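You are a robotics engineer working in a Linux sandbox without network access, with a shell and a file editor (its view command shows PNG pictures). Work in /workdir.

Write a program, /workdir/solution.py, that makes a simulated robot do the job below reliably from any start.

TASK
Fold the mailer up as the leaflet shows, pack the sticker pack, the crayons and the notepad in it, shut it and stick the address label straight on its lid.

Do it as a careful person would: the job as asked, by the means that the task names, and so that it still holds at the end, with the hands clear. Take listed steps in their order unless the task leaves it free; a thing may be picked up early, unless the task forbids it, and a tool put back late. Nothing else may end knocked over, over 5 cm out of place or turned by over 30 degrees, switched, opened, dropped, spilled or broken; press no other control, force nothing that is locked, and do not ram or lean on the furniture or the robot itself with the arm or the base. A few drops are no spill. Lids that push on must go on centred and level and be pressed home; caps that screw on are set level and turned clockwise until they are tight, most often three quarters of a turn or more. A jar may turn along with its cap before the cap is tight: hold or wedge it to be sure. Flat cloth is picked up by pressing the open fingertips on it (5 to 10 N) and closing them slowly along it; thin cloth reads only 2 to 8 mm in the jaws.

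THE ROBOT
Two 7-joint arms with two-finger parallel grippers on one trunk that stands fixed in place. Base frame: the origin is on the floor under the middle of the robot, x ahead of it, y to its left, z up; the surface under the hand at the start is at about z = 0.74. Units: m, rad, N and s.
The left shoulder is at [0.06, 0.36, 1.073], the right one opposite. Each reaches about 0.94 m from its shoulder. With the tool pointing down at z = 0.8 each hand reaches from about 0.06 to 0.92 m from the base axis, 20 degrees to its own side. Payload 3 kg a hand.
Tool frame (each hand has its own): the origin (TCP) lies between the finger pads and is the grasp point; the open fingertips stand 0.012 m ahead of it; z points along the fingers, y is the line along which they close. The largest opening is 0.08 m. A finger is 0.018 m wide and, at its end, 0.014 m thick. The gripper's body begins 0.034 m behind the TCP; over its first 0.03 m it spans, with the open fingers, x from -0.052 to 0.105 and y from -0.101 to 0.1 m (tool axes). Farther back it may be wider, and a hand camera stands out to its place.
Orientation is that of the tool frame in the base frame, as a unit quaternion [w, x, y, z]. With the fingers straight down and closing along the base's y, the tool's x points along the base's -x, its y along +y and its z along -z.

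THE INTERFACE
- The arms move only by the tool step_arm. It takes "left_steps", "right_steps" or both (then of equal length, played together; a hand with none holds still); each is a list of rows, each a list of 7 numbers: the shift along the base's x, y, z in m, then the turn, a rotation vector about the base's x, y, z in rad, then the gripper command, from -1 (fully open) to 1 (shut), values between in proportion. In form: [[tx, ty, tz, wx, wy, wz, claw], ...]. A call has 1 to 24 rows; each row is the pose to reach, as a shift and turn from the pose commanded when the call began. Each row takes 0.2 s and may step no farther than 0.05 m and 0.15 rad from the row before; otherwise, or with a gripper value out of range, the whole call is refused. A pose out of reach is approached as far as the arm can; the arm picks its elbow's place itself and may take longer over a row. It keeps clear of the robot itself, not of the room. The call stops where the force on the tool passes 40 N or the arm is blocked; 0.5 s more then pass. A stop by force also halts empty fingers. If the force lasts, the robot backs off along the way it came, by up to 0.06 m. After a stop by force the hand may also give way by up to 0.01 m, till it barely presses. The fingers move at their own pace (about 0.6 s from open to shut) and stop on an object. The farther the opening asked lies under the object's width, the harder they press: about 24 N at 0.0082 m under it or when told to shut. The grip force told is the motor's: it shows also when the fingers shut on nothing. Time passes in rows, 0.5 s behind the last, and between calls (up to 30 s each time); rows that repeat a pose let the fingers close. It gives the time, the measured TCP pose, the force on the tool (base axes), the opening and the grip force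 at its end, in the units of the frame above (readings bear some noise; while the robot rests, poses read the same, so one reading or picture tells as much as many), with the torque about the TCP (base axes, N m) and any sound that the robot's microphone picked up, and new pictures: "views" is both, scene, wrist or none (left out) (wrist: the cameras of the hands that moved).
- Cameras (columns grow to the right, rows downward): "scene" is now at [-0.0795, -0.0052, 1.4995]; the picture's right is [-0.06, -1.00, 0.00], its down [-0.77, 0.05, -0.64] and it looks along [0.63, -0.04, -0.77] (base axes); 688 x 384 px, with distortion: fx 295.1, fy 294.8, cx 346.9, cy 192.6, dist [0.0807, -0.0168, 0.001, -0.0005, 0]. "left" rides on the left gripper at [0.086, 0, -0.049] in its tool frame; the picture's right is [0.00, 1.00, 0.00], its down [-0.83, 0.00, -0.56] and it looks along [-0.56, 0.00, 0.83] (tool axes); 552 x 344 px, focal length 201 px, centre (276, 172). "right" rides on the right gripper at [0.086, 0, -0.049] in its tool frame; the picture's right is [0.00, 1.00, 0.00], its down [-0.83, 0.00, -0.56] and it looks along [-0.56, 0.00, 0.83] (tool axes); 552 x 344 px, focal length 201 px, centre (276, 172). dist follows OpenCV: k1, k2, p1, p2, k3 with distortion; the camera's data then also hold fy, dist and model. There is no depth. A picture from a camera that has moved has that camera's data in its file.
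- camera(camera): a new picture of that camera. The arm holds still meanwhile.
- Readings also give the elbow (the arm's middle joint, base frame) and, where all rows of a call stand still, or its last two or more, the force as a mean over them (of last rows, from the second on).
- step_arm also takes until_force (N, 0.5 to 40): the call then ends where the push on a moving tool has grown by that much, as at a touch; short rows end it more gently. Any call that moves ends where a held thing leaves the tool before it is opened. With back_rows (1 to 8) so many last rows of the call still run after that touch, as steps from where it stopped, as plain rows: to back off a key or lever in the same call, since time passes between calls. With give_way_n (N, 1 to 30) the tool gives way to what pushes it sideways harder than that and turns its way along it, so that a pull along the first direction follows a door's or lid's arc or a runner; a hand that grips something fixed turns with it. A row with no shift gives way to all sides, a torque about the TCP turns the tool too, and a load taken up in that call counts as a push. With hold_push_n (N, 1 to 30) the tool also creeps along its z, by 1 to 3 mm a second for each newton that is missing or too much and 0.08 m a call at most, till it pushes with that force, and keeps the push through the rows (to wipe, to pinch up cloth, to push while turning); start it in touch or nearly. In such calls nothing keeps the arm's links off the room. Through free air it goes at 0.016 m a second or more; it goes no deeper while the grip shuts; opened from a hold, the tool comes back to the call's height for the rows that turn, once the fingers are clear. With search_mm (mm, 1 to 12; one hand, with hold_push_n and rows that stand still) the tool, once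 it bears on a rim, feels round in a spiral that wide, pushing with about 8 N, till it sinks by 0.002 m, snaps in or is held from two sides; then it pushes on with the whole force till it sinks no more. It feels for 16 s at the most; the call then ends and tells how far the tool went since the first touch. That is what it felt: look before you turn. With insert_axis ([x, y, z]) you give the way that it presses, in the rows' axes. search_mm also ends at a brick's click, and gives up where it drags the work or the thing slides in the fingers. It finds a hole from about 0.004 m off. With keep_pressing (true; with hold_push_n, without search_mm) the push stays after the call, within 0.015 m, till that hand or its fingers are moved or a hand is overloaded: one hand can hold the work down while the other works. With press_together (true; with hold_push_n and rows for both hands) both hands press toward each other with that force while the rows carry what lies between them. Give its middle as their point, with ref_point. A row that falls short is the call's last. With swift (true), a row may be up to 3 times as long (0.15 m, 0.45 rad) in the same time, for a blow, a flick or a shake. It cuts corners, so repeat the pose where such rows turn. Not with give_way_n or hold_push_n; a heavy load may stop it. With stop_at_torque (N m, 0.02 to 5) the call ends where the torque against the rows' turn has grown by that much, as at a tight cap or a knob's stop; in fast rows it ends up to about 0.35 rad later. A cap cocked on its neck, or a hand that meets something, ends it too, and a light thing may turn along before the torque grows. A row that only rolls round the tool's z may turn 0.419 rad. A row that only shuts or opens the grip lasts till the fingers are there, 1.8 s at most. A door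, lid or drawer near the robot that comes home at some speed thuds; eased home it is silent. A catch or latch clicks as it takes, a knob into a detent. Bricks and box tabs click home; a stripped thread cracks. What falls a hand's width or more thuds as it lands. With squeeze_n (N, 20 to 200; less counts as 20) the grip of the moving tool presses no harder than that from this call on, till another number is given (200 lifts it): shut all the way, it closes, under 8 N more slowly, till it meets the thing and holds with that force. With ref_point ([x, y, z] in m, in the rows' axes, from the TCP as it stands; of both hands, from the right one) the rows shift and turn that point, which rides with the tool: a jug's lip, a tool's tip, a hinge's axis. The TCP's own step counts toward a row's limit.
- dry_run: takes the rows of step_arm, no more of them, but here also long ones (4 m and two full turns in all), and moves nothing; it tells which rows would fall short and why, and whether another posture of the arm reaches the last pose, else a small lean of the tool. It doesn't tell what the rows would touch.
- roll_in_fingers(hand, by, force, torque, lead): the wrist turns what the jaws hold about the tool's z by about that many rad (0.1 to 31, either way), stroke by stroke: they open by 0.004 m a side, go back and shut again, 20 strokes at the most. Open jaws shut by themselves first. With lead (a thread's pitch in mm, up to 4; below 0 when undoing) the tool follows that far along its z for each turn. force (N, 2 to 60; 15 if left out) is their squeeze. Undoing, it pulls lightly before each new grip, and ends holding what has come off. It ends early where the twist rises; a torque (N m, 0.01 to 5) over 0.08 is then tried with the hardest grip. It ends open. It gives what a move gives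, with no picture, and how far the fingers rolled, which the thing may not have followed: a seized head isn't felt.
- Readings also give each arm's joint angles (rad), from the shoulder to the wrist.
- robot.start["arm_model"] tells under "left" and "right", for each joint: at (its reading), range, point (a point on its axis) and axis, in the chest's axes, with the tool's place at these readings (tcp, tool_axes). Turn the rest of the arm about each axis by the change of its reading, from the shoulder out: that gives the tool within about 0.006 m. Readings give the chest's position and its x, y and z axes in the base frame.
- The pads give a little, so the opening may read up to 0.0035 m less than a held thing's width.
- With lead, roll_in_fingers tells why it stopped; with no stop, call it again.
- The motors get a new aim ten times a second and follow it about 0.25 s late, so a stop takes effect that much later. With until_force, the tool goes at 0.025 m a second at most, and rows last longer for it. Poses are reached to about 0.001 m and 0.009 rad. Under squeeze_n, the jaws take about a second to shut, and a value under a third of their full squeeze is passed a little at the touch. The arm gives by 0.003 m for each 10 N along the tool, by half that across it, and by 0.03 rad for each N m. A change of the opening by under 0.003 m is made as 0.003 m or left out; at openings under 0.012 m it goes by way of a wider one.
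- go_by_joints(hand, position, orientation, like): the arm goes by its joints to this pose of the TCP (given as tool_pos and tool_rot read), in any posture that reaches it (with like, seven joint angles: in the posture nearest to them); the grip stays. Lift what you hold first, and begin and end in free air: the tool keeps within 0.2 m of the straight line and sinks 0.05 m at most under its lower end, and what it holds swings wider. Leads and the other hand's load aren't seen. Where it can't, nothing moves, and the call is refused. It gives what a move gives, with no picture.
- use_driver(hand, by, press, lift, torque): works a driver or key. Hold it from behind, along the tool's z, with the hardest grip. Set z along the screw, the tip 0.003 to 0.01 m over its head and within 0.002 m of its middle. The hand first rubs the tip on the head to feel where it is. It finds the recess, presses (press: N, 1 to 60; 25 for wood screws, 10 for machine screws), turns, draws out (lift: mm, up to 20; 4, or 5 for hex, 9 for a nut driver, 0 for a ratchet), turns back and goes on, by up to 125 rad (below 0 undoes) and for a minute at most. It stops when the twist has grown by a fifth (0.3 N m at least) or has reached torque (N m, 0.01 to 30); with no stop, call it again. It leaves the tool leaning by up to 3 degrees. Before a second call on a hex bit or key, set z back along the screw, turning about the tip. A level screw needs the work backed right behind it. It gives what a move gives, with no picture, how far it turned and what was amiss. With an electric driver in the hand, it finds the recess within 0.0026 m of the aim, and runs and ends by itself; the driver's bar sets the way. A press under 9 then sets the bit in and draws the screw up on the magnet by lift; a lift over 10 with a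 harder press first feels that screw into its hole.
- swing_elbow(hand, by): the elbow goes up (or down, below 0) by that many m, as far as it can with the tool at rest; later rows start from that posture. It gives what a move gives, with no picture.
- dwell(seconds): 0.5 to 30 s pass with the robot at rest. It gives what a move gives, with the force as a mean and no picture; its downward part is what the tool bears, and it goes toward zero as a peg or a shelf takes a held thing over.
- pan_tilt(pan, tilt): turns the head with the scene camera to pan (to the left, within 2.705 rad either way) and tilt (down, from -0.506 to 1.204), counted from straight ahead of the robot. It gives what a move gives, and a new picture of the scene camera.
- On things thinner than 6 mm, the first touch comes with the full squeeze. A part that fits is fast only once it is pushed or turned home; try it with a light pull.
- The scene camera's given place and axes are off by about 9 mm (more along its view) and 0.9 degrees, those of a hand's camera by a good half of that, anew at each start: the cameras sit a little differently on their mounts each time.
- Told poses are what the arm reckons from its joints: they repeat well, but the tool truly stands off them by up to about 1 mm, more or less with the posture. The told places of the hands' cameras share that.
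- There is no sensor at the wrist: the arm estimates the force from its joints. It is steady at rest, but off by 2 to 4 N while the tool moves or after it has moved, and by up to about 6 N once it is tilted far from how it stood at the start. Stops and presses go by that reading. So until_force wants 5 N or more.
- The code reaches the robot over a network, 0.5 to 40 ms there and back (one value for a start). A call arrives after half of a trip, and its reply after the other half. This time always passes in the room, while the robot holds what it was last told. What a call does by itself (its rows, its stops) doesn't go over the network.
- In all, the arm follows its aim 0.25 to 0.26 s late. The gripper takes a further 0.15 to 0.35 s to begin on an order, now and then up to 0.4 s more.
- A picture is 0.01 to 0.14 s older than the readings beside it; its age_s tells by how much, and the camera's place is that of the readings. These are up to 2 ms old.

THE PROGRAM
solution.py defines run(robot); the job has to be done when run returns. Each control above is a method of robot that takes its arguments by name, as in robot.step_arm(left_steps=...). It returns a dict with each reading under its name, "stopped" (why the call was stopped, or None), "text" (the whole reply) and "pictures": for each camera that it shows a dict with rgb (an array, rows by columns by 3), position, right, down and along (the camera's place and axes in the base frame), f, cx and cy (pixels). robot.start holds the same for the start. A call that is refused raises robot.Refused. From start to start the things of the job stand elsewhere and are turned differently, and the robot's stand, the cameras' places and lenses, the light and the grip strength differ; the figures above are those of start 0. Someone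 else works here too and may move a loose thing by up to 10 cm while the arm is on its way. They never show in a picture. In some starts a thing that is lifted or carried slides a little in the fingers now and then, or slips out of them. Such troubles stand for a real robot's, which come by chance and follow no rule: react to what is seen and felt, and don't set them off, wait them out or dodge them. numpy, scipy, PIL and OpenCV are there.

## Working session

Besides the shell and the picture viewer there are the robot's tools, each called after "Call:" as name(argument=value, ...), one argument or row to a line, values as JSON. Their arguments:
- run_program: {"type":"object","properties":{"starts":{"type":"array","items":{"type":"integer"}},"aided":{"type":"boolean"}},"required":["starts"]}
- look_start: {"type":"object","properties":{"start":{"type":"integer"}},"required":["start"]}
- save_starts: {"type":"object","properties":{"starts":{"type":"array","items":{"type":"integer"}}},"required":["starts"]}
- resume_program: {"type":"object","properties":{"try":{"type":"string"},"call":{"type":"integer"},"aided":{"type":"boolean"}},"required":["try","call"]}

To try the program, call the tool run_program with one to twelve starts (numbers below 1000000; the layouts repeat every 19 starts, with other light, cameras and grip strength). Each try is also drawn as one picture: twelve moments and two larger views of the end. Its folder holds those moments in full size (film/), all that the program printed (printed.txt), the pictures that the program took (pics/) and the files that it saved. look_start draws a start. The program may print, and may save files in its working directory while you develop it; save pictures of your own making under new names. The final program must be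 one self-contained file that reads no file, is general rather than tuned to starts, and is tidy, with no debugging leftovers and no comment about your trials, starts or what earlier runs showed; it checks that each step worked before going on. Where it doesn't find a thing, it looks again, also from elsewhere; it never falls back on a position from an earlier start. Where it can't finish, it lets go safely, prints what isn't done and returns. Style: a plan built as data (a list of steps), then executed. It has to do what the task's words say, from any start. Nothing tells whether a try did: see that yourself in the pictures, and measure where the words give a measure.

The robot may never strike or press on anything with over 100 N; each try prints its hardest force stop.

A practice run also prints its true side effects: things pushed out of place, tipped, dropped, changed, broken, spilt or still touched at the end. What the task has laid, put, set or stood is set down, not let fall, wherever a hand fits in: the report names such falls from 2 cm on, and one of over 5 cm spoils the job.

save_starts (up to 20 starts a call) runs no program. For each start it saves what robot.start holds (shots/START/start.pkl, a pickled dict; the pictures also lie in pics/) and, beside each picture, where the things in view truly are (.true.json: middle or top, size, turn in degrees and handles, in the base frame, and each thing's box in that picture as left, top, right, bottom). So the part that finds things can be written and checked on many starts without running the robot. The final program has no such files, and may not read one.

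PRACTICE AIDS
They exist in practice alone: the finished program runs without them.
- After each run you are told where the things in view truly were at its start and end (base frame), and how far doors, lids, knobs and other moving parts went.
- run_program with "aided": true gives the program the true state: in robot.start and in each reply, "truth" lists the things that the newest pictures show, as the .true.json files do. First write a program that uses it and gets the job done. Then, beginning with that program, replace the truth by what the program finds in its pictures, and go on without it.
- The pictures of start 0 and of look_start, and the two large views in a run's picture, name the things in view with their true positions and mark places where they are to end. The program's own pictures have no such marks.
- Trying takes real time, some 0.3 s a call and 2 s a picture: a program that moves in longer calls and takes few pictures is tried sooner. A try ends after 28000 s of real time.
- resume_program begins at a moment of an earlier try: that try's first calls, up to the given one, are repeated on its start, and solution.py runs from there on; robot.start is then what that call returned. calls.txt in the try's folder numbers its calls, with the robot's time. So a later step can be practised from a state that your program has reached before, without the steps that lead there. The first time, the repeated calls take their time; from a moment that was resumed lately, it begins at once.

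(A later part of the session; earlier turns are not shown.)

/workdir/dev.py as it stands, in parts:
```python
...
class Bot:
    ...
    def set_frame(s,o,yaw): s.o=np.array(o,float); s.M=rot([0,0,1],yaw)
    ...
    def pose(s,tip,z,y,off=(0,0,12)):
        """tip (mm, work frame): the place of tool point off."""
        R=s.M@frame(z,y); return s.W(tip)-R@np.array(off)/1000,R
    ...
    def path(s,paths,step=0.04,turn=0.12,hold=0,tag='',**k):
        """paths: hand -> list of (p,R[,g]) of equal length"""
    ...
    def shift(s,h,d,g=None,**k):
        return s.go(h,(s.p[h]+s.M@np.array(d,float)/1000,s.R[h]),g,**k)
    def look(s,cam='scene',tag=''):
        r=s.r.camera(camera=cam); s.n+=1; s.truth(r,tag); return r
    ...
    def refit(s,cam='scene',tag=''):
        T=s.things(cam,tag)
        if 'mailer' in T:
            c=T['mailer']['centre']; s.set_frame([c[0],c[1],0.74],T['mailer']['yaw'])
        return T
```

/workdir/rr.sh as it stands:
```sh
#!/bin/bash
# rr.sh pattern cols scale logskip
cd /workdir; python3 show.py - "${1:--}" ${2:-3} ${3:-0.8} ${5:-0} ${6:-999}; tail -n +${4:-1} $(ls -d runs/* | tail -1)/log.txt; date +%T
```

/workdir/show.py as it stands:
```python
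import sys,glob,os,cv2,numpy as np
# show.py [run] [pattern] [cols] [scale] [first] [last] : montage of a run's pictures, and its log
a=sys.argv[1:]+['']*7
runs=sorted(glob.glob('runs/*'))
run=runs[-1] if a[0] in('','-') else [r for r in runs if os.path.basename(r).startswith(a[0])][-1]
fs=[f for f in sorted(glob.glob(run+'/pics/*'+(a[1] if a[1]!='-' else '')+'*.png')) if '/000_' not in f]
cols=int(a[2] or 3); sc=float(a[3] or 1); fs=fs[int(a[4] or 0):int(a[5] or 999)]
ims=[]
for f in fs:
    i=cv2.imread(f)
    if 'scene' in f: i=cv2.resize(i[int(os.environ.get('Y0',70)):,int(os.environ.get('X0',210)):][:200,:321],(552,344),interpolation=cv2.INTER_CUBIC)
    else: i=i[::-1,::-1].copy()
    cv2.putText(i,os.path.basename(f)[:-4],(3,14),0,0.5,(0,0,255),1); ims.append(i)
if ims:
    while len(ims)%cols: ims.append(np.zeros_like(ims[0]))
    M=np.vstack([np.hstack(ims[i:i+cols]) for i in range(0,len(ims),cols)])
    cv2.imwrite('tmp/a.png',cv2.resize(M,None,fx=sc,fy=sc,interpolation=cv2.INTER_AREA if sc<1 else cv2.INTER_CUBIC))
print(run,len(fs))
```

View /workdir/tmp/a.png

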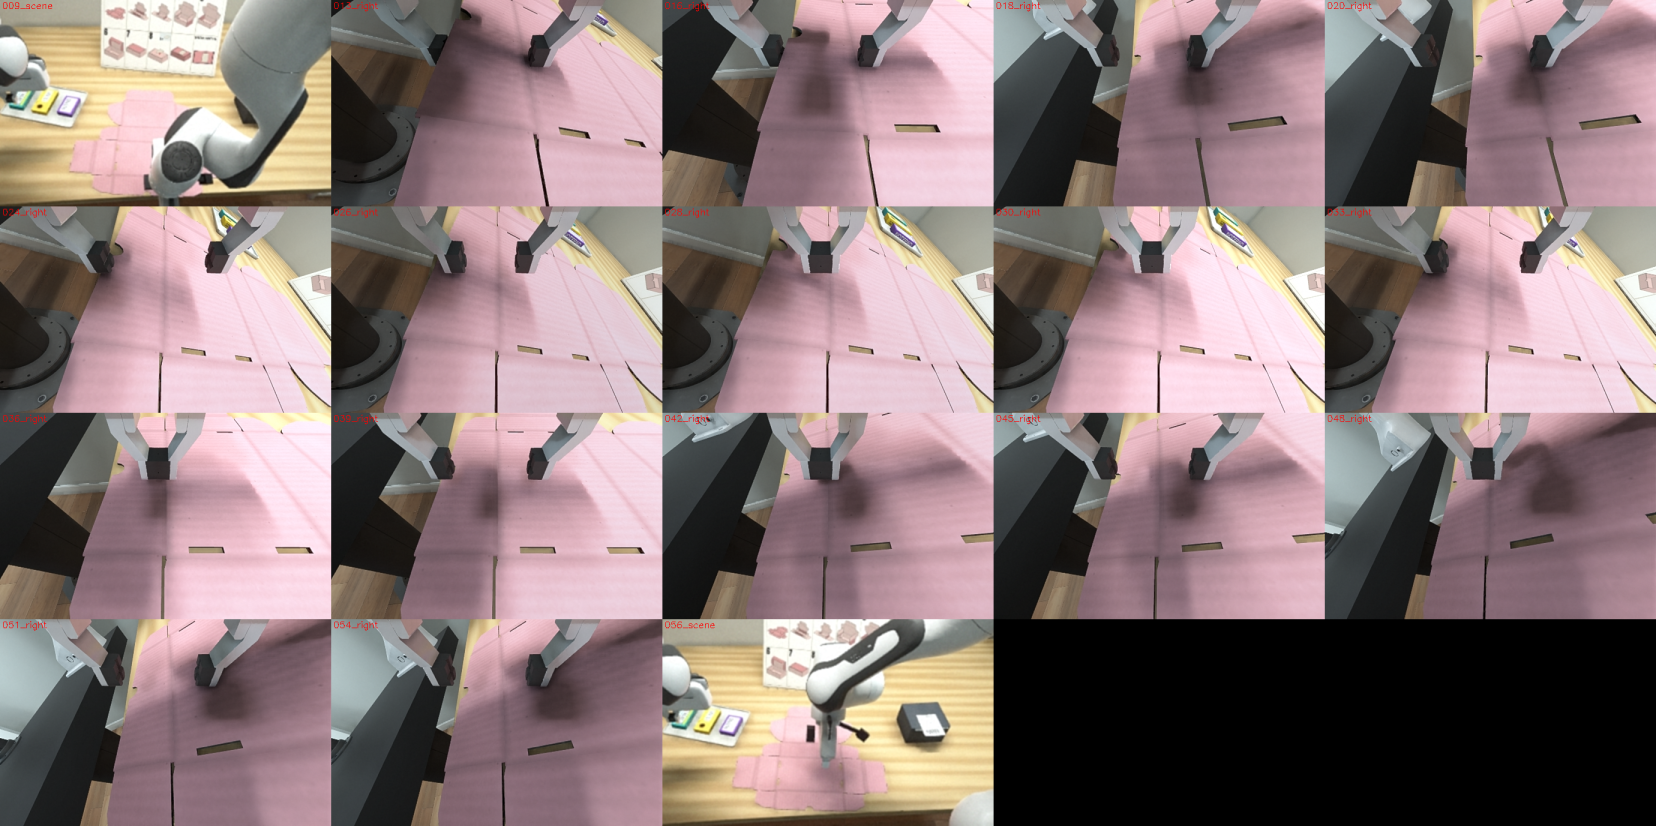

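```bash
cd /workdir && cat > solution.py <<'EOF'
import sys; sys.path.insert(0,'/workdir')
from dev import *
def run(robot):
    b=Bot(robot)
    b.set_frame([0.471,-0.109,0.74],-103)
    def both(z): return {'left':[b.pose([-130,0,z],[0,0,-1],[-1,0,0])+(1,)],'right':[b.pose([130,0,z],[0,0,-1],[-1,0,0])+(1,)]}
    for step,press in ((0.004,1.0),(0.012,-2)):
        b.path(both(40))
        b.path(both(8),hold=1)
        b.path(both(press),step=0.003,hold=2,tag='press')
        b.set_frame([0.362,-0.06,0.74],-90)
        b.path(both(press),step=step,hold=2,tag='drag')
        b.path(both(40))
        b.refit()
    h='right'
    q=np.sqrt(.5)
    def push(ang,gap=0):
        a=np.radians(ang); d=np.array([0,-np.cos(a),np.sin(a)]); n=np.array([0,-np.sin(a),-np.cos(a)])
        H=np.array([35,-59,1.5])+(1.5+gap)*n
        z=np.array([0,q,-q])
        p=H+58*d+10*z if ang<45 else H+48*d
        return b.pose(p,z,[1,0,0],off=(9,0,12))+(1,)
    hold=lambda z: b.pose([-20,-25,z],[0,-q,-q],[-1,0,0],off=(-9,0,12))+(1,)
    b.path({'left':[b.pose([-200,60,150],[0,0,-1],[-1,0,0])],h:[b.pose([60,-100,120],[0,0,-1],[1,0,0])]})
    b.path({h:[b.pose([35,-140,40],[0,q,-q],[1,0,0])]})
    b.path({h:[b.pose([35,-135,-12],[0,q,-q],[1,0,0]),push(0,5)]},hold=1)
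    b.path({'left':[hold(60)]})
    b.path({'left':[hold(8)]},hold=1)
    b.path({'left':[hold(-3)]},step=0.003,hold=2,tag='press')
    b.path({h:[push(0,5)]},hold=3)
    b.look(h)
    last=0
    for a,back in ((10,0),(20,0),(45,10),(70,30),(90,45),(110,60),(125,70)):
        b.path({h:[push(x) for x in np.linspace(last,a,6)]},step=0.01,hold=4,tag=f'fold {a}')
        b.look('left')
        b.path({h:[push(x,5) for x in np.linspace(a,back,4)]},step=0.01,hold=4,tag=f'back {back}')
        b.look('left'); last=back
    robot.dwell(seconds=20)
    b.look('left')
    b.path({h:[b.pose([100,-140,140],[0,0,-1],[1,0,0])]})
    b.path({'left':[hold(80)]})
    b.look()
EOF
```

```text
(no output)
```

Call:
run_program(
  starts=[0],
  aided=true,
)

```text
start 0: the program crashed; ended at 31 s after 17 calls; force stops 0; side effects: none; picture: runs/018_start0/film.png
truly, at the start (base frame, m): mailer middle [0.471, -0.109, 0.741], turned -103.0 degrees; sticker pack middle [0.639, 0.254, 0.752], turned -17.0 degrees; mailer inside top [0.475, -0.11, 0.743], turned -103.0 degrees; crayons middle [0.662, 0.329, 0.753], turned -15.0 degrees; notepad middle [0.616, 0.176, 0.752], turned -18.0 degrees; address label middle [0.531, -0.439, 0.815], turned -89.0 degrees; order tray middle [0.64, 0.255, 0.745], turned -17.0 degrees; mailer left inner wall middle [0.516, 0.078, 0.741], turned to 0.0 degrees (shut 90.0, open 0.0); mailer right wall top middle [0.434, -0.264, 0.741], turned to 0.0 degrees (shut 90.0, open 0.0); mailer right outer wall middle [0.441, -0.233, 0.741], turned to -0.0 degrees (shut 90.0, open 0.0); mailer right back ear middle [0.527, -0.247, 0.741], turned to 0.0 degrees (shut 90.0, open 0.0); mailer right inner wall middle [0.426, -0.295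, 0.741], turned to 0.0 degrees (shut 90.0, open 0.0); mailer left wall top middle [0.508, 0.047, 0.741], turned to 0.0 degrees (shut 90.0, open 0.0); mailer right front ear middle [0.358, -0.206, 0.741], turned to -0.0 degrees (shut 90.0, open 0.0); mailer right lid wing middle [0.616, -0.255, 0.741], turned to 0.0 degrees (shut 90.0, open 0.0); label feeder middle [0.572, -0.438, 0.777], turned -89.0 degrees
truly, at the end (base frame, m): mailer middle [0.366, -0.061, 0.742], turned -91.0 degrees; sticker pack middle [0.639, 0.254, 0.752], turned -17.0 degrees; mailer inside top [0.37, -0.061, 0.743], turned -91.0 degrees; crayons middle [0.662, 0.329, 0.753], turned -15.0 degrees; notepad middle [0.616, 0.176, 0.752], turned -18.0 degrees; address label middle [0.531, -0.439, 0.815], turned -89.0 degrees; mailer front wall middle [0.278, -0.06, 0.742], turned to 0.1 degrees (shut 90.0, open 0.0); mailer right front ear middle [0.278, -0.181, 0.742], turned to 0.0 degrees (shut 90.0, open 0.0); mailer left front ear middle [0.28, 0.061, 0.742], turned to 0.0 degrees (shut 90.0, open 0.0); mailer right outer wall middle [0.364, -0.188, 0.742], turned to -0.0 degrees (shut 90.0, open 0.0); mailer left inner wall middle [0.367, 0.131, 0.742], turned to -0.0 degrees (shut 90.0, open 0.0); mailer left wall top middle [0.367, 0.099, 0.742], turned to 0.5 degrees (shut 90.0, open 0.0); mailer left back ear middle [0.453, 0.06, 0.742], turned to 0.1 degrees (shut 90.0, open 0.0); mailer left outer wall middle [0.367, 0.067, 0.742], turned to -0.0 degrees (shut 90.0, open 0.0); mailer right wall top middle [0.364, -0.22, 0.742], turned to 0.4 degrees (shut 90.0, open 0.0); mailer right inner wall middle [0.364, -0.252, 0.742], turned to -0.0 degrees (shut 90.0, open 0.0)
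truly, parts that move: mailer left inner wall turns from 90 (shut) to 0 (open) degrees: 0 at the start, 0 to 0 on the way, -0 at the end; mailer right wall top turns from 90 (shut) to 0 (open) degrees: 0 at the start, 0 to 0.4 on the way, 0.4 at the end; mailer right outer wall turns from 90 (shut) to 0 (open) degrees: -0 at the start, -0 to -0 on the way, -0 at the end; mailer right back ear turns from 90 (shut) to 0 (open) degrees: 0 at the start, 0 to 0 on the way, 0 at the end; mailer right inner wall turns from 90 (shut) to 0 (open) degrees: 0 at the start, 0 to 0 on the way, -0 at the end; mailer left wall top turns from 90 (shut) to 0 (open) degrees: 0 at the start, 0 to 0.5 on the way, 0.5 at the end; mailer right front ear turns from 90 (shut) to 0 (open) degrees: -0 at the start, -0 to -0 on the way, 0 at the end; mailer right lid wing turns from 90 (shut) to 0 (open) degrees: 0 at the start, 0 to 0 on the way, 0 at the end
out of reach
```

```bash
cd /workdir && ./rr.sh - 5 0.6 1
```

```text
runs/018_start0 2
1  t=2.3 l -129.4,-0.2,40.1 F 0.3,0.7,0.3 o0 | r 130.5,-0.5,40.0 F 0.5,-1.0,0.2 o0  
2  t=3.2 l -129.7,-0.2,7.8 F 0.9,-1.7,-1.1 o0 | r 130.4,0.0,7.3 F -1.4,0.3,-1.3 o0  
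3 press t=4.8 l -129.9,-0.0,2.7 F -0.9,-0.9,3.8 o0 | r 130.1,0.0,3.6 F 0.3,-2.3,7.5 o0  
4 drag t=10.1 l -111.2,49.3,2.7 F 0.8,1.2,3.1 o0 | r 146.4,29.6,3.4 F 4.8,3.8,8.0 o0  
5 drag t=13.6 l -129.8,0.0,2.8 F -0.1,2.2,5.9 o0 | r 130.5,1.3,3.5 F 3.3,3.8,8.6 o0  
6  t=15.1 l -129.6,0.7,40.4 F -2.8,-1.2,-0.2 o0 | r 130.3,0.6,39.6 F 1.0,-1.1,0.2 o0  
   truth  mailer [ 3. 14.  2.] yaw -94.0 tilt 0 RWT=0.4 LWT=0.3
8  t=16.5 l -129.6,-0.4,39.6 F -0.6,-0.5,0.1 o0 | r 130.0,0.0,40.3 F 0.3,-0.2,1.0 o0  
9  t=17.4 l -129.6,0.1,7.7 F -0.0,-0.8,0.1 o0 | r 130.7,-0.2,7.7 F 0.9,0.1,-0.5 o0  
10 press t=19.2 l -129.9,0.3,2.7 F -3.0,-3.4,13.0 o0 | r 129.8,0.1,3.4 F 3.9,-2.2,14.6 o0  
11 drag t=20.5 l -129.1,2.6,2.8 F -2.0,5.5,11.2 o0 | r 130.0,2.6,3.3 F 7.0,3.3,16.3 o0  
12  t=21.4 l -130.3,-0.1,39.5 F -1.3,0.8,0.3 o0 | r 129.7,0.3,39.9 F 1.8,1.1,-2.1 o0  
   truth  mailer [1. 4. 2.] yaw -91.0 tilt 0 LWT=0.5 RWT=0.4
14  t=26.7 l -192.0,52.1,138.1 F 0.5,1.2,-0.9 o0 | r 67.6,-88.8,110.7 F 1.1,0.6,-1.9 o0  
15  t=27.8 l -199.5,60.5,149.9 F -0.4,0.6,0.7 o0 | r 60.2,-99.8,119.9 F 1.5,1.2,-0.8 o0  
16  t=30.1 l -199.4,60.0,149.7 F 0.9,0.1,-0.2 o0 | r 34.9,-139.9,40.2 F 2.0,1.6,0.8 o0  
17  t=31.1 l -199.5,60.0,149.8 F 0.8,0.0,0.0 o0 | r 35.6,-136.2,0.8 F 2.7,0.7,3.0 o0  right hand out of reach, approached as far as the arm can: row 2 (row 2: the arm would meet the robot's body; short by 0.013 m and 0.0 rad)
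10:33:32
```

View /workdir/tmp/a.png

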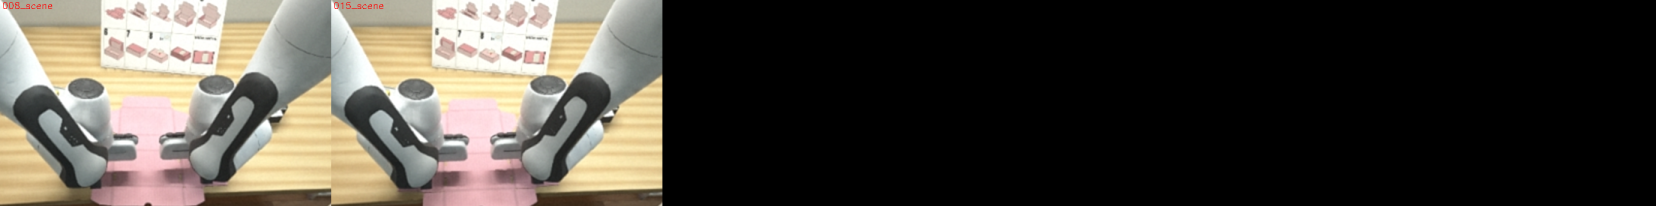

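```bash
cd /workdir && cat runs/018_start0/calls.txt | cut -c1-100 | tail -5; cat > solution.py <<'EOF'
import sys; sys.path.insert(0,'/workdir')
from dev import *
def run(robot):
    b=Bot(robot)
    b.set_frame([0.366,-0.061,0.74],-91)
    h='right'
    q=np.sqrt(.5)
    def push(ang,gap=0):
        a=np.radians(ang); d=np.array([0,-np.cos(a),np.sin(a)]); n=np.array([0,-np.sin(a),-np.cos(a)])
        H=np.array([35,-59,1.5])+(1.5+gap)*n
        l=np.radians(min(45,35+ang/2))
        z=np.array([0,np.sin(l),-np.cos(l)])
        p=H+58*d+10*z if ang<45 else H+48*d
        return b.pose(p,z,[1,0,0],off=(9,0,12))+(1,)
    hold=lambda z: b.pose([-20,-25,z],[0,-q,-q],[-1,0,0],off=(-9,0,12))+(1,)
    p=push(0,2)
    b.path({h:[(p[0]+[-0.015,0,0.04],p[1]),(p[0]+[-0.015,0,0],p[1]),p]},hold=1)
    b.path({'left':[hold(60)]})
    b.path({'left':[hold(8)]},hold=1)
    b.path({'left':[hold(-3)]},step=0.003,hold=2,tag='press')
    b.path({h:[p]},hold=3)
    b.look(h)
    last=0
    for a,back in ((10,0),(20,0),(45,10),(70,30),(90,45),(110,60),(125,70)):
        b.path({h:[push(x) for x in np.linspace(last,a,6)]},step=0.01,hold=4,tag=f'fold {a}')
        b.look('left')
        b.path({h:[push(x,2) for x in np.linspace(a,back,4)]},step=0.01,hold=4,tag=f'back {back}')
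        b.look('left'); last=back
    robot.dwell(seconds=20)
    b.look('left')
    b.path({h:[b.pose([100,-140,140],[0,0,-1],[1,0,0])]})
    b.path({'left':[hold(80)]})
    b.look()
EOF
```

```text
13 21.4 s camera
14 26.7 s step_arm
15 27.8 s step_arm
16 30.1 s step_arm
17 31.1 s step_arm
```

Call:
resume_program(
  try="018_start0",
  call=15,
  aided=true,
)

```text
start 0: the program ran to its end; ended at 101 s after 39 calls; force stops 0; side effects: none; picture: runs/019_start0/film.png
truly, at the start (base frame, m): mailer middle [0.471, -0.109, 0.741], turned -103.0 degrees; sticker pack middle [0.639, 0.254, 0.752], turned -17.0 degrees; mailer inside top [0.475, -0.11, 0.743], turned -103.0 degrees; crayons middle [0.662, 0.329, 0.753], turned -15.0 degrees; notepad middle [0.616, 0.176, 0.752], turned -18.0 degrees; address label middle [0.531, -0.439, 0.815], turned -89.0 degrees; order tray middle [0.64, 0.255, 0.745], turned -17.0 degrees; mailer left inner wall middle [0.516, 0.078, 0.741], turned to 0.0 degrees (shut 90.0, open 0.0); mailer right wall top middle [0.434, -0.264, 0.741], turned to 0.0 degrees (shut 90.0, open 0.0); mailer right outer wall middle [0.441, -0.233, 0.741], turned to -0.0 degrees (shut 90.0, open 0.0); mailer right back ear middle [0.527, -0.247, 0.741], turned to 0.0 degrees (shut 90.0, open 0.0); mailer right inner wall middle [0.426, -0.295, 0.741], turned to 0.0 degrees (shut 90.0, open 0.0); mailer left wall top middle [0.508, 0.047, 0.741], turned to 0.0 degrees (shut 90.0, open 0.0); mailer right front ear middle [0.358, -0.206, 0.741], turned to -0.0 degrees (shut 90.0, open 0.0); mailer right lid wing middle [0.616, -0.255, 0.741], turned to 0.0 degrees (shut 90.0, open 0.0); label feeder middle [0.572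, -0.438, 0.777], turned -89.0 degrees
truly, at the end (base frame, m): mailer middle [0.368, -0.061, 0.742], turned -90.0 degrees; sticker pack middle [0.639, 0.254, 0.752], turned -17.0 degrees; crayons middle [0.662, 0.329, 0.753], turned -15.0 degrees; notepad middle [0.616, 0.176, 0.752], turned -18.0 degrees; address label middle [0.531, -0.439, 0.815], turned -89.0 degrees; mailer front wall middle [0.296, -0.062, 0.767], turned to 62.3 degrees (shut 90.0, open 0.0); mailer left front ear middle [0.295, 0.059, 0.766], turned to 0.0 degrees (shut 90.0, open 0.0); mailer left outer wall middle [0.367, 0.066, 0.742], turned to 0.1 degrees (shut 90.0, open 0.0); mailer right front ear middle [0.297, -0.183, 0.766], turned to 0.0 degrees (shut 90.0, open 0.0); mailer back wall middle [0.456, -0.061, 0.742], turned to -0.0 degrees (shut 90.0, open 0.0); mailer left wall top middle [0.367, 0.099, 0.742], turned to 0.4 degrees (shut 90.0, open 0.0); mailer left back ear middle [0.454, 0.06, 0.742], turned to 0.1 degrees (shut 90.0, open 0.0); mailer right outer wall middle [0.369, -0.189, 0.742], turned to 0.0 degrees (shut 90.0, open 0.0); mailer left inner wall middle [0.367, 0.13, 0.742], turned to -0.0 degrees (shut 90.0, open 0.0); mailer right wall top middle [0.369, -0.221, 0.742], turned to 0.4 degrees (shut 90.0, open 0.0); mailer right inner wall middle [0.369, -0.253, 0.742], turned to -0.0 degrees (shut 90.0, open 0.0)
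truly, parts that move: mailer left inner wall turns from 90 (shut) to 0 (open) degrees: 0 at the start, 0 to 0 on the way, -0 at the end; mailer right wall top turns from 90 (shut) to 0 (open) degrees: 0 at the start, 0 to 0.4 on the way, 0.4 at the end; mailer right outer wall turns from 90 (shut) to 0 (open) degrees: -0 at the start, -0 to -0 on the way, 0 at the end; mailer right back ear turns from 90 (shut) to 0 (open) degrees: 0 at the start, 0 to 0 on the way, 0 at the end; mailer right inner wall turns from 90 (shut) to 0 (open) degrees: 0 at the start, 0 to 0 on the way, -0 at the end; mailer left wall top turns from 90 (shut) to 0 (open) degrees: 0 at the start, 0 to 0.5 on the way, 0.4 at the end; mailer right front ear turns from 90 (shut) to 0 (open) degrees: -0 at the start, -0 to -0 on the way, 0 at the end; mailer right lid wing turns from 90 (shut) to 0 (open) degrees: 0 at the start, 0 to 0 on the way, 0 at the end
```

```bash
cd /workdir && ./rr.sh - 5 0.6 1
```

```text
runs/019_start0 17
1  t=30.8 l -199.5,60.0,149.9 F 2.4,1.1,0.2 o0 | r 35.0,-118.6,-15.4 F 1.6,0.3,1.7 o0  
2  t=32.7 l -20.1,-32.2,65.9 F 0.6,-1.1,-2.3 o0 | r 34.9,-118.6,-15.3 F 1.6,1.0,1.2 o0  
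3  t=33.9 l -20.4,-31.6,14.4 F -0.1,-1.0,-2.7 o0 | r 34.8,-118.6,-15.3 F 1.1,1.1,1.0 o0  
4 press t=35.5 l -20.5,-31.8,8.9 F -4.3,-5.4,17.8 o0 | r 34.8,-118.7,-15.3 F 1.2,1.1,1.1 o0  
5  t=36.9 l -20.5,-31.8,8.9 F -4.4,-5.4,17.7 o0 | r 34.8,-118.7,-15.3 F 1.4,0.8,1.1 o0  
   truth  mailer [0. 0. 1.] yaw -90.0 tilt 0 LWT=0.5 RWT=0.4
7 fold 10 t=39.4 l -20.0,-30.9,8.9 F -4.1,-3.5,17.8 o0 | r 34.5,-117.5,-3.4 F 1.3,-0.1,-2.1 o0  
   truth  mailer [0. 0. 1.] yaw -90.0 tilt 0 FW=7.2 LWT=0.5
9 back 0 t=41.5 l -19.9,-30.8,8.9 F -3.6,-3.6,17.6 o0 | r 34.1,-118.9,-14.2 F 1.3,1.5,-0.1 o0  
   truth  mailer [-0.  1.  1.] yaw -90.0 tilt 0 FW=1.2 LWT=0.5
11 fold 20 t=44.1 l -19.6,-29.9,8.8 F -2.2,-2.2,16.0 o0 | r 35.3,-114.1,5.5 F 3.1,-1.9,-4.3 o0  
   truth  mailer [-0.  2.  1.] yaw -90.0 tilt 0 FW=16.0 LWT=0.5
13 back 0 t=46.2 l -19.6,-29.9,8.8 F -2.2,-2.2,15.8 o0 | r 34.8,-119.0,-14.8 F 1.6,1.0,0.2 o0  
   truth  mailer [-0.  2.  1.] yaw -90.0 tilt 0 FW=2.7 LWT=0.5
15 fold 45 t=48.8 l -19.4,-29.4,8.8 F -1.0,-0.7,15.7 o0 | r 34.6,-101.2,27.8 F 1.8,-0.6,-3.5 o0  
   truth  mailer [-0.  2.  1.] yaw -90.0 tilt 0 FW=41.7 LWT=0.5 RWT=0.4
17 back 10 t=51.5 l -19.3,-29.4,8.8 F -0.9,-0.6,15.7 o0 | r 35.1,-117.1,-5.2 F 1.9,1.6,0.3 o0  
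   truth  mailer [-0.  2.  1.] yaw -90.0 tilt 0 FW=18.6 LWT=0.5
19 fold 70 t=55.0 l -19.3,-29.4,8.9 F -0.9,-0.3,15.4 o0 | r 34.1,-84.5,39.7 F 1.6,-2.9,-2.3 o0  
   truth  mailer [-0.  2.  1.] yaw -90.0 tilt 0 FW=64.6 LWT=0.5 RWT=0.4
21 back 30 t=57.8 l -19.3,-29.4,8.8 F -0.7,-0.5,15.6 o0 | r 34.7,-110.0,14.1 F 3.1,1.7,1.0 o0  
   truth  mailer [-0.  2.  1.] yaw -90.0 tilt 0 FW=31.4 LWT=0.5 RWT=0.4
23 fold 90 t=61.3 l -19.3,-29.4,8.9 F -0.7,-0.4,15.6 o0 | r 35.3,-67.6,43.8 F 1.8,-3.2,-0.6 o0  
   truth  mailer [-0.  2.  1.] yaw -90.0 tilt 0 FW=84.9 LWT=0.5 RWT=0.4
25 back 45 t=64.0 l -19.3,-29.4,8.8 F -0.6,-0.5,15.6 o0 | r 35.0,-101.9,26.7 F 2.0,3.0,0.4 o0  
   truth  mailer [-0.  2.  1.] yaw -90.0 tilt 0 FW=42.6 LWT=0.5 RWT=0.4
27 fold 110 t=67.6 l -19.3,-29.4,8.9 F -0.4,-0.3,15.5 o0 | r 34.6,-51.1,41.3 F 1.6,-2.5,1.6 o0  
   truth  mailer [-0.  2.  1.] yaw -90.0 tilt 0 FW=105.2 LWT=0.5 RWT=0.4
29 back 60 t=70.3 l -19.2,-29.4,8.8 F -0.4,-0.7,15.7 o0 | r 35.5,-92.0,35.3 F 1.3,1.8,-1.1 o0  
   truth  mailer [-0.  2.  1.] yaw -90.0 tilt 0 FW=54.5 LWT=0.5 RWT=0.4
31 fold 125 t=73.8 l -19.2,-29.4,8.9 F -0.3,-0.6,15.3 o0 | r 34.4,-40.2,36.1 F 0.9,-2.5,1.7 o0  
   truth  mailer [-0.  2.  1.] yaw -90.0 tilt 0 FW=119.8 LWT=0.5 RWT=0.4
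33 back 70 t=76.6 l -19.2,-29.4,8.8 F -0.4,-0.5,15.5 o0 | r 34.7,-85.0,39.0 F 0.9,3.5,-0.3 o0  
   truth  mailer [-0.  2.  1.] yaw -90.0 tilt 0 FW=63.7 LWT=0.5 RWT=0.4
   truth  mailer [-0.  2.  1.] yaw -90.0 tilt 0 FW=63.7 LWT=0.4 RWT=0.4
36  t=99.5 l -19.2,-29.4,8.9 F -0.1,-0.9,15.9 o0 | r 100.0,-140.4,140.1 F -0.5,-0.4,0.2 o0  
37  t=100.6 l -20.1,-31.8,86.2 F -0.3,0.3,-2.2 o0 | r 99.7,-139.8,140.0 F -0.3,0.5,0.5 o0  
   truth  mailer [-0.  2.  2.] yaw -90.0 tilt 0 FW=62.3 LWT=0.4
10:36:45
```

View /workdir/tmp/a.png

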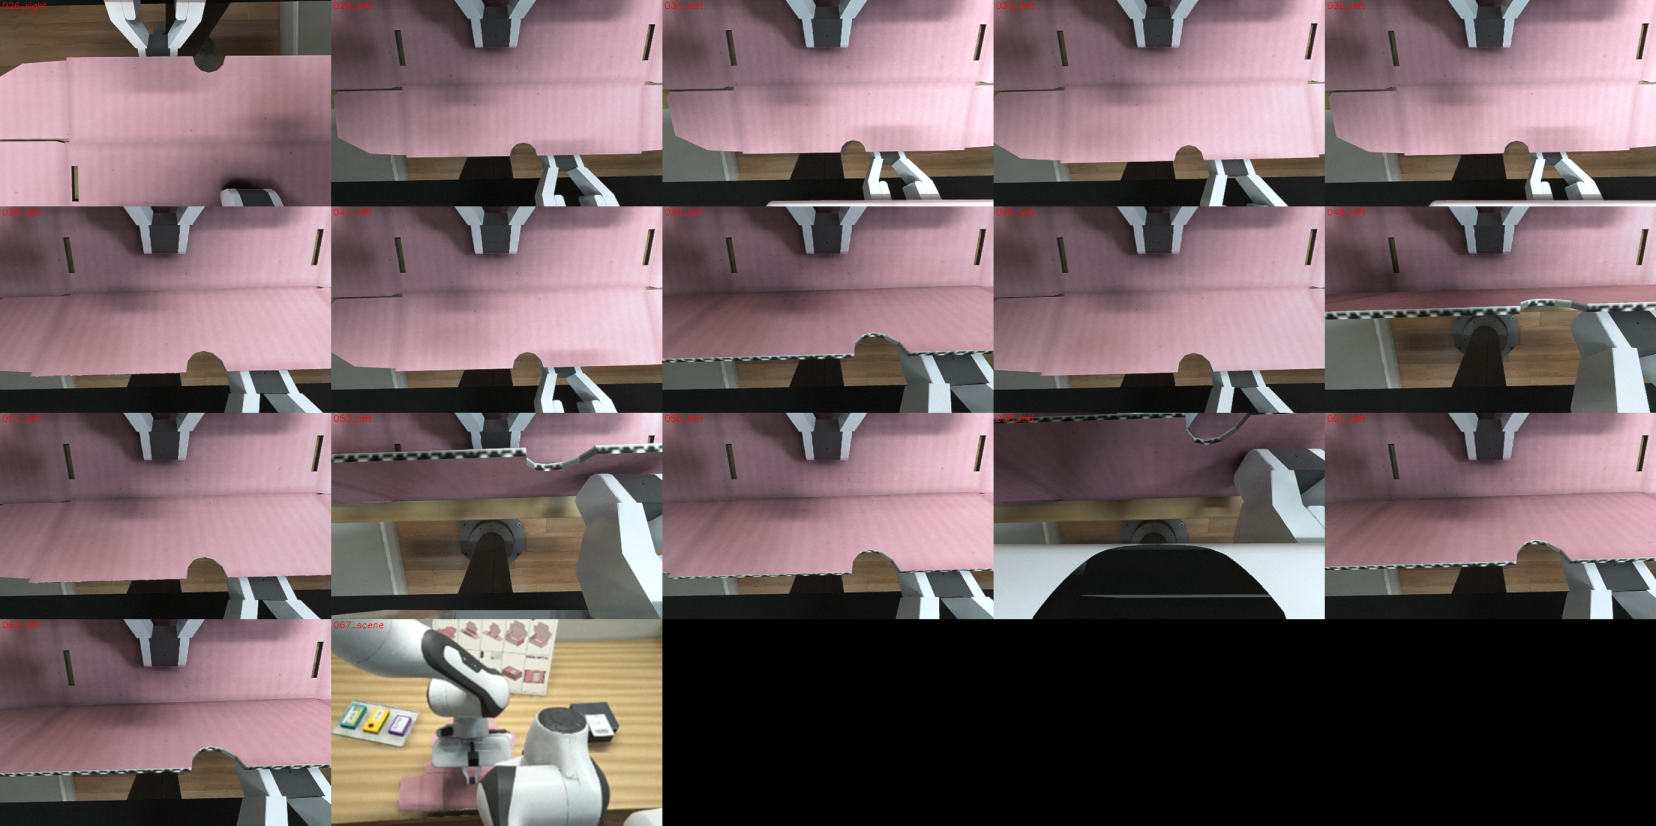

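```bash
cd /workdir && cat runs/019_start0/calls.txt | cut -c1-100 | tail -3; cat > solution.py <<'EOF'
import sys; sys.path.insert(0,'/workdir')
from dev import *
def run(robot):
    b=Bot(robot)
    b.set_frame([0.368,-0.061,0.74],-90)
    h='right'
    q=np.sqrt(.5)
    def push(ang,gap=0):
        a=np.radians(ang); d=np.array([0,-np.cos(a),np.sin(a)]); n=np.array([0,-np.sin(a),-np.cos(a)])
        H=np.array([35,-59,1.5])+(1.5+gap)*n
        l=np.radians(45)
        z=np.array([0,np.sin(l),-np.cos(l)])
        p=H+46*d
        return b.pose(p,z,[1,0,0],off=(9 if ang<135 else -9,0,12))+(1,)
    hold=lambda z: b.pose([-20,25,z],[0,-q,-q],[-1,0,0],off=(-9,0,12))+(1,)
    b.path({'left':[hold(60),hold(8)]},hold=1)
    b.path({'left':[hold(-2)]},step=0.003,hold=2,tag='press')
    b.path({h:[b.pose([35,-110,80],[0,q,-q],[1,0,0]),push(55,3)]},hold=1)
    last=55
    for a,back,wait in ((125,55,25),(140,60,0),(155,70,0),(168,75,0),(178,80,0)):
        b.path({h:[push(x) for x in np.linspace(last,a,10)]},step=0.01,hold=4,tag=f'fold {a}')
        if wait: robot.dwell(seconds=wait)
        b.look('left')
        b.path({h:[push(x,2) for x in np.linspace(a,back,8)]},step=0.02,hold=4,tag=f'back {back}')
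        b.look('left'); last=back
    robot.dwell(seconds=20)
    b.look('left')
    b.path({h:[b.pose([100,-140,140],[0,0,-1],[1,0,0])]})
    b.path({'left':[hold(80)]})
    b.look()
EOF
```

```text
52 99.5 s step_arm
53 100.6 s step_arm
54 100.6 s camera
```

Call:
resume_program(
  try="019_start0",
  call=53,
  aided=true,
)

```text
start 0: the program crashed; ended at 105 s after 3 calls; force stops 0; side effects: mailer is still touched; picture: runs/020_start0/film.png
truly, at the start (base frame, m): mailer middle [0.471, -0.109, 0.741], turned -103.0 degrees; sticker pack middle [0.639, 0.254, 0.752], turned -17.0 degrees; mailer inside top [0.475, -0.11, 0.743], turned -103.0 degrees; crayons middle [0.662, 0.329, 0.753], turned -15.0 degrees; notepad middle [0.616, 0.176, 0.752], turned -18.0 degrees; address label middle [0.531, -0.439, 0.815], turned -89.0 degrees; order tray middle [0.64, 0.255, 0.745], turned -17.0 degrees; mailer left inner wall middle [0.516, 0.078, 0.741], turned to 0.0 degrees (shut 90.0, open 0.0); mailer right wall top middle [0.434, -0.264, 0.741], turned to 0.0 degrees (shut 90.0, open 0.0); mailer right outer wall middle [0.441, -0.233, 0.741], turned to -0.0 degrees (shut 90.0, open 0.0); mailer right back ear middle [0.527, -0.247, 0.741], turned to 0.0 degrees (shut 90.0, open 0.0); mailer right inner wall middle [0.426, -0.295, 0.741], turned to 0.0 degrees (shut 90.0, open 0.0); mailer left wall top middle [0.508, 0.047, 0.741], turned to 0.0 degrees (shut 90.0, open 0.0); mailer right front ear middle [0.358, -0.206, 0.741], turned to -0.0 degrees (shut 90.0, open 0.0); mailer right lid wing middle [0.616, -0.255, 0.741], turned to 0.0 degrees (shut 90.0, open 0.0); label feeder middle [0.572, -0.438, 0.777], turned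 -89.0 degrees
truly, at the end (base frame, m): mailer middle [0.368, -0.061, 0.741], turned -90.0 degrees; sticker pack middle [0.639, 0.254, 0.752], turned -17.0 degrees; mailer inside top [0.372, -0.061, 0.743], turned -90.0 degrees; crayons middle [0.662, 0.329, 0.753], turned -15.0 degrees; notepad middle [0.616, 0.176, 0.752], turned -18.0 degrees; address label middle [0.531, -0.439, 0.815], turned -89.0 degrees; mailer back wall middle [0.456, -0.061, 0.741], turned to 0.0 degrees (shut 90.0, open 0.0); mailer front wall middle [0.296, -0.062, 0.767], turned to 62.2 degrees (shut 90.0, open 0.0); mailer left outer wall middle [0.367, 0.066, 0.742], turned to 0.1 degrees (shut 90.0, open 0.0); mailer left back ear middle [0.454, 0.06, 0.742], turned to 0.1 degrees (shut 90.0, open 0.0); mailer right front ear middle [0.297, -0.183, 0.766], turned to 0.0 degrees (shut 90.0, open 0.0); mailer left front ear middle [0.295, 0.059, 0.766], turned to 0.0 degrees (shut 90.0, open 0.0); mailer left wall top middle [0.367, 0.099, 0.742], turned to 0.4 degrees (shut 90.0, open 0.0); mailer lid middle [0.543, -0.06, 0.742], turned to -0.0 degrees (shut 90.0, open 0.0); mailer right outer wall middle [0.369, -0.189, 0.742], turned to 0.0 degrees (shut 90.0, open 0.0); mailer right back ear middle [0.455, -0.182, 0.742], turned to 0.0 degrees (shut 90.0, open 0.0)
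truly, parts that move: mailer left inner wall turns from 90 (shut) to 0 (open) degrees: 0 at the start, 0 to 0 on the way, -0 at the end; mailer right wall top turns from 90 (shut) to 0 (open) degrees: 0 at the start, 0 to 0.4 on the way, 0.4 at the end; mailer right outer wall turns from 90 (shut) to 0 (open) degrees: -0 at the start, -0 to -0 on the way, 0 at the end; mailer right back ear turns from 90 (shut) to 0 (open) degrees: 0 at the start, 0 to 0 on the way, 0 at the end; mailer right inner wall turns from 90 (shut) to 0 (open) degrees: 0 at the start, 0 to 0 on the way, -0 at the end; mailer left wall top turns from 90 (shut) to 0 (open) degrees: 0 at the start, 0 to 0.5 on the way, 0.4 at the end; mailer right front ear turns from 90 (shut) to 0 (open) degrees: -0 at the start, -0 to -0 on the way, 0 at the end; mailer right lid wing turns from 90 (shut) to 0 (open) degrees: 0 at the start, 0 to 0 on the way, 0 at the end
out of reach
```

```bash
cd /workdir && ./rr.sh - 4 0.6 1
```

```text
runs/020_start0 0
1  t=102.1 l -19.6,18.7,14.0 F 0.3,-2.4,-1.1 o0 | r 97.3,-143.5,140.1 F 0.2,0.4,0.6 o0  
2 press t=103.8 l -19.8,18.8,9.1 F -3.0,-4.3,13.8 o0 | r 97.2,-143.8,140.2 F 0.2,0.6,0.5 o0  
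3  t=104.7 l -19.7,18.8,9.1 F -2.9,-4.2,13.7 o0 | r 87.2,-138.0,131.1 F 1.4,-0.8,-0.7 o0  right hand out of reach, approached as far as the arm can: row 2 (row 2: joint 4 at its end (1 is at the shoulder); short by 0.012 m and 0.122 rad)
10:39:40
```

View /workdir/tmp/a.png

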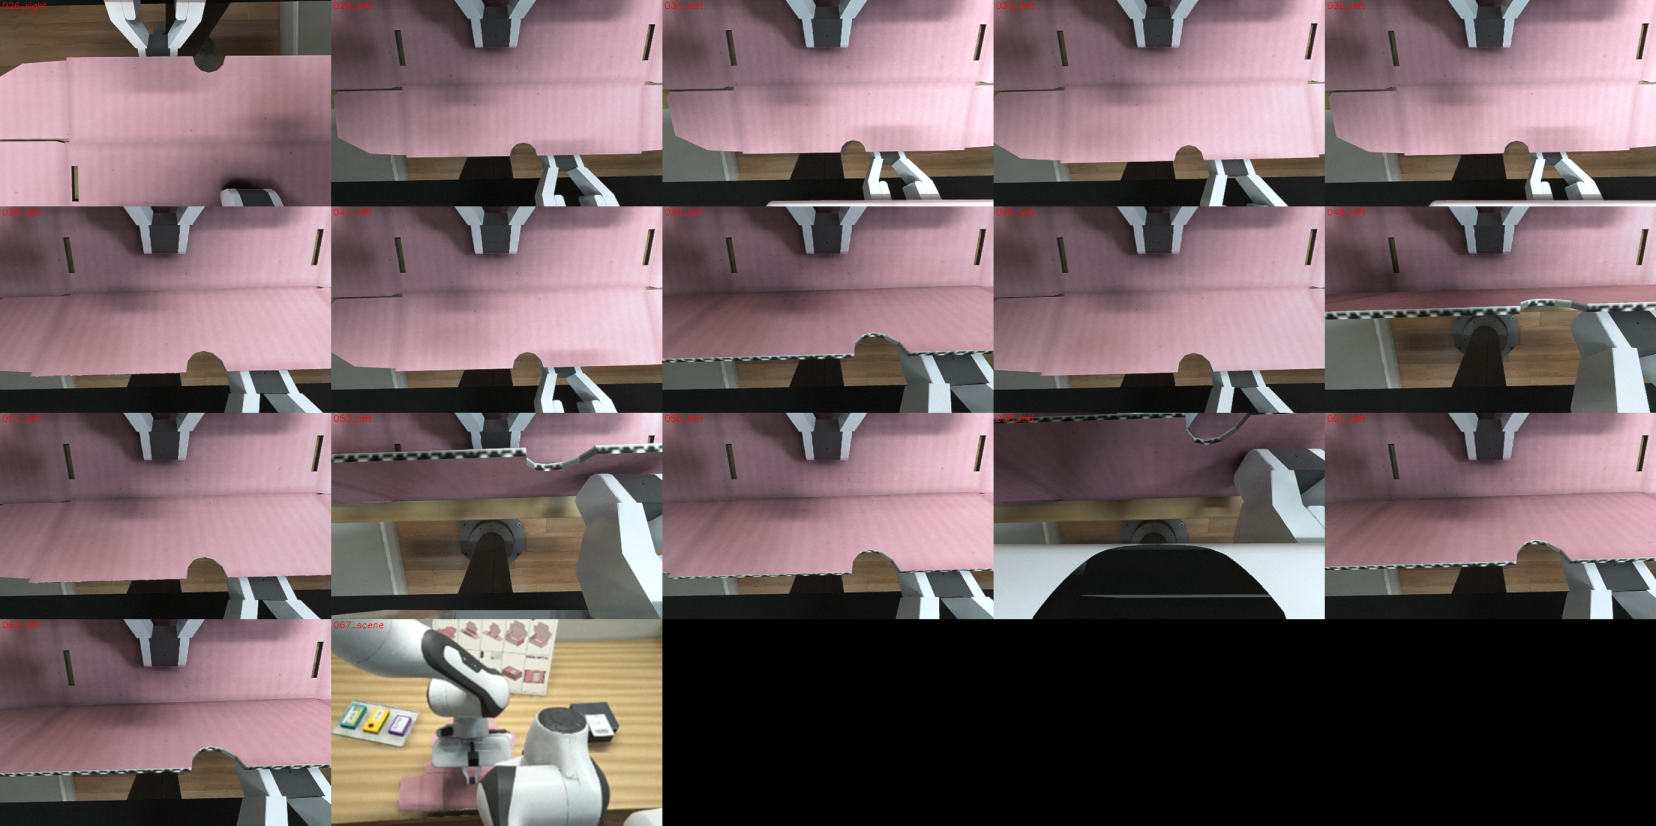

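```bash
cd /workdir && python3 - <<'EOF'
s=open('solution.py').read()
s=s.replace("b.path({'left':[hold(60),hold(8)]},hold=1)","b.shift('left',[0,10,20]); b.path({'left':[hold(30),hold(8)]},hold=1)")
s=s.replace("b.path({h:[b.pose([35,-110,80],[0,q,-q],[1,0,0]),push(55,3)]},hold=1)","b.path({h:[push(55,3)]},hold=1)")
s=s.replace("b.path({h:[b.pose([100,-140,140],[0,0,-1],[1,0,0])]})","b.path({h:[b.pose([60,-110,100],[0,0,-1],[1,0,0])]})")
open('solution.py','w').write(s)
EOF
```

```text
(no output)
```

Call:
resume_program(
  try="019_start0",
  call=49,
  aided=true,
)

```text
start 0: the program ran to its end; ended at 163 s after 30 calls; force stops 1, the hardest at 40 N; side effects: none; picture: runs/021_start0/film.png
truly, at the start (base frame, m): mailer middle [0.471, -0.109, 0.741], turned -103.0 degrees; sticker pack middle [0.639, 0.254, 0.752], turned -17.0 degrees; mailer inside top [0.475, -0.11, 0.743], turned -103.0 degrees; crayons middle [0.662, 0.329, 0.753], turned -15.0 degrees; notepad middle [0.616, 0.176, 0.752], turned -18.0 degrees; address label middle [0.531, -0.439, 0.815], turned -89.0 degrees; order tray middle [0.64, 0.255, 0.745], turned -17.0 degrees; mailer left inner wall middle [0.516, 0.078, 0.741], turned to 0.0 degrees (shut 90.0, open 0.0); mailer right wall top middle [0.434, -0.264, 0.741], turned to 0.0 degrees (shut 90.0, open 0.0); mailer right outer wall middle [0.441, -0.233, 0.741], turned to -0.0 degrees (shut 90.0, open 0.0); mailer right back ear middle [0.527, -0.247, 0.741], turned to 0.0 degrees (shut 90.0, open 0.0); mailer right inner wall middle [0.426, -0.295, 0.741], turned to 0.0 degrees (shut 90.0, open 0.0); mailer left wall top middle [0.508, 0.047, 0.741], turned to 0.0 degrees (shut 90.0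, open 0.0); mailer right front ear middle [0.358, -0.206, 0.741], turned to -0.0 degrees (shut 90.0, open 0.0); mailer right lid wing middle [0.616, -0.255, 0.741], turned to 0.0 degrees (shut 90.0, open 0.0); label feeder middle [0.572, -0.438, 0.777], turned -89.0 degrees
truly, at the end (base frame, m): mailer middle [0.425, -0.059, 0.742], turned -79.0 degrees; sticker pack middle [0.639, 0.254, 0.752], turned -17.0 degrees; crayons middle [0.662, 0.329, 0.753], turned -15.0 degrees; notepad middle [0.616, 0.176, 0.752], turned -18.0 degrees; address label middle [0.531, -0.439, 0.815], turned -89.0 degrees; mailer front wall middle [0.361, -0.072, 0.77], turned to 77.9 degrees (shut 90.0, open 0.0); mailer left front ear middle [0.338, 0.047, 0.768], turned to -1.0 degrees (shut 90.0, open 0.0); mailer left outer wall middle [0.401, 0.066, 0.742], turned to 0.0 degrees (shut 90.0, open 0.0); mailer back wall middle [0.512, -0.042, 0.741], turned to -0.0 degrees (shut 90.0, open 0.0); mailer left wall top middle [0.395, 0.098, 0.742], turned to 0.3 degrees (shut 90.0, open 0.0); mailer left back ear middle [0.487, 0.076, 0.742], turned to 0.5 degrees (shut 90.0, open 0.0); mailer left inner wall middle [0.389, 0.129, 0.742], turned to -0.0 degrees (shut 90.0, open 0.0); mailer left lid wing middle [0.577, 0.081, 0.742], turned to 0.1 degrees (shut 90.0, open 0.0); mailer tuck flap middle [0.678, -0.01, 0.742], turned to 0.0 degrees (shut 90.0, open 0.0); order tray middle [0.64, 0.255, 0.745], turned -17.0 degrees; label feeder middle [0.572, -0.438, 0.777], turned -89.0 degrees
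truly, parts that move: mailer left inner wall turns from 90 (shut) to 0 (open) degrees: 0 at the start, 0 to 0 on the way, -0 at the end; mailer right wall top turns from 90 (shut) to 0 (open) degrees: 0 at the start, 0 to 0.4 on the way, 0.2 at the end; mailer right outer wall turns from 90 (shut) to 0 (open) degrees: -0 at the start, -0 to 0.3 on the way, 0 at the end; mailer right back ear turns from 90 (shut) to 0 (open) degrees: 0 at the start, 0 to 0 on the way, 0 at the end; mailer right inner wall turns from 90 (shut) to 0 (open) degrees: 0 at the start, -0.1 to 0 on the way, -0.1 at the end; mailer left wall top turns from 90 (shut) to 0 (open) degrees: 0 at the start, 0 to 0.5 on the way, 0.3 at the end; mailer right front ear turns from 90 (shut) to 0 (open) degrees: -0 at the start, -2.6 to -0 on the way, -1 at the end; mailer right lid wing turns from 90 (shut) to 0 (open) degrees: 0 at the start, 0 to 0 on the way, 0 at the end
```

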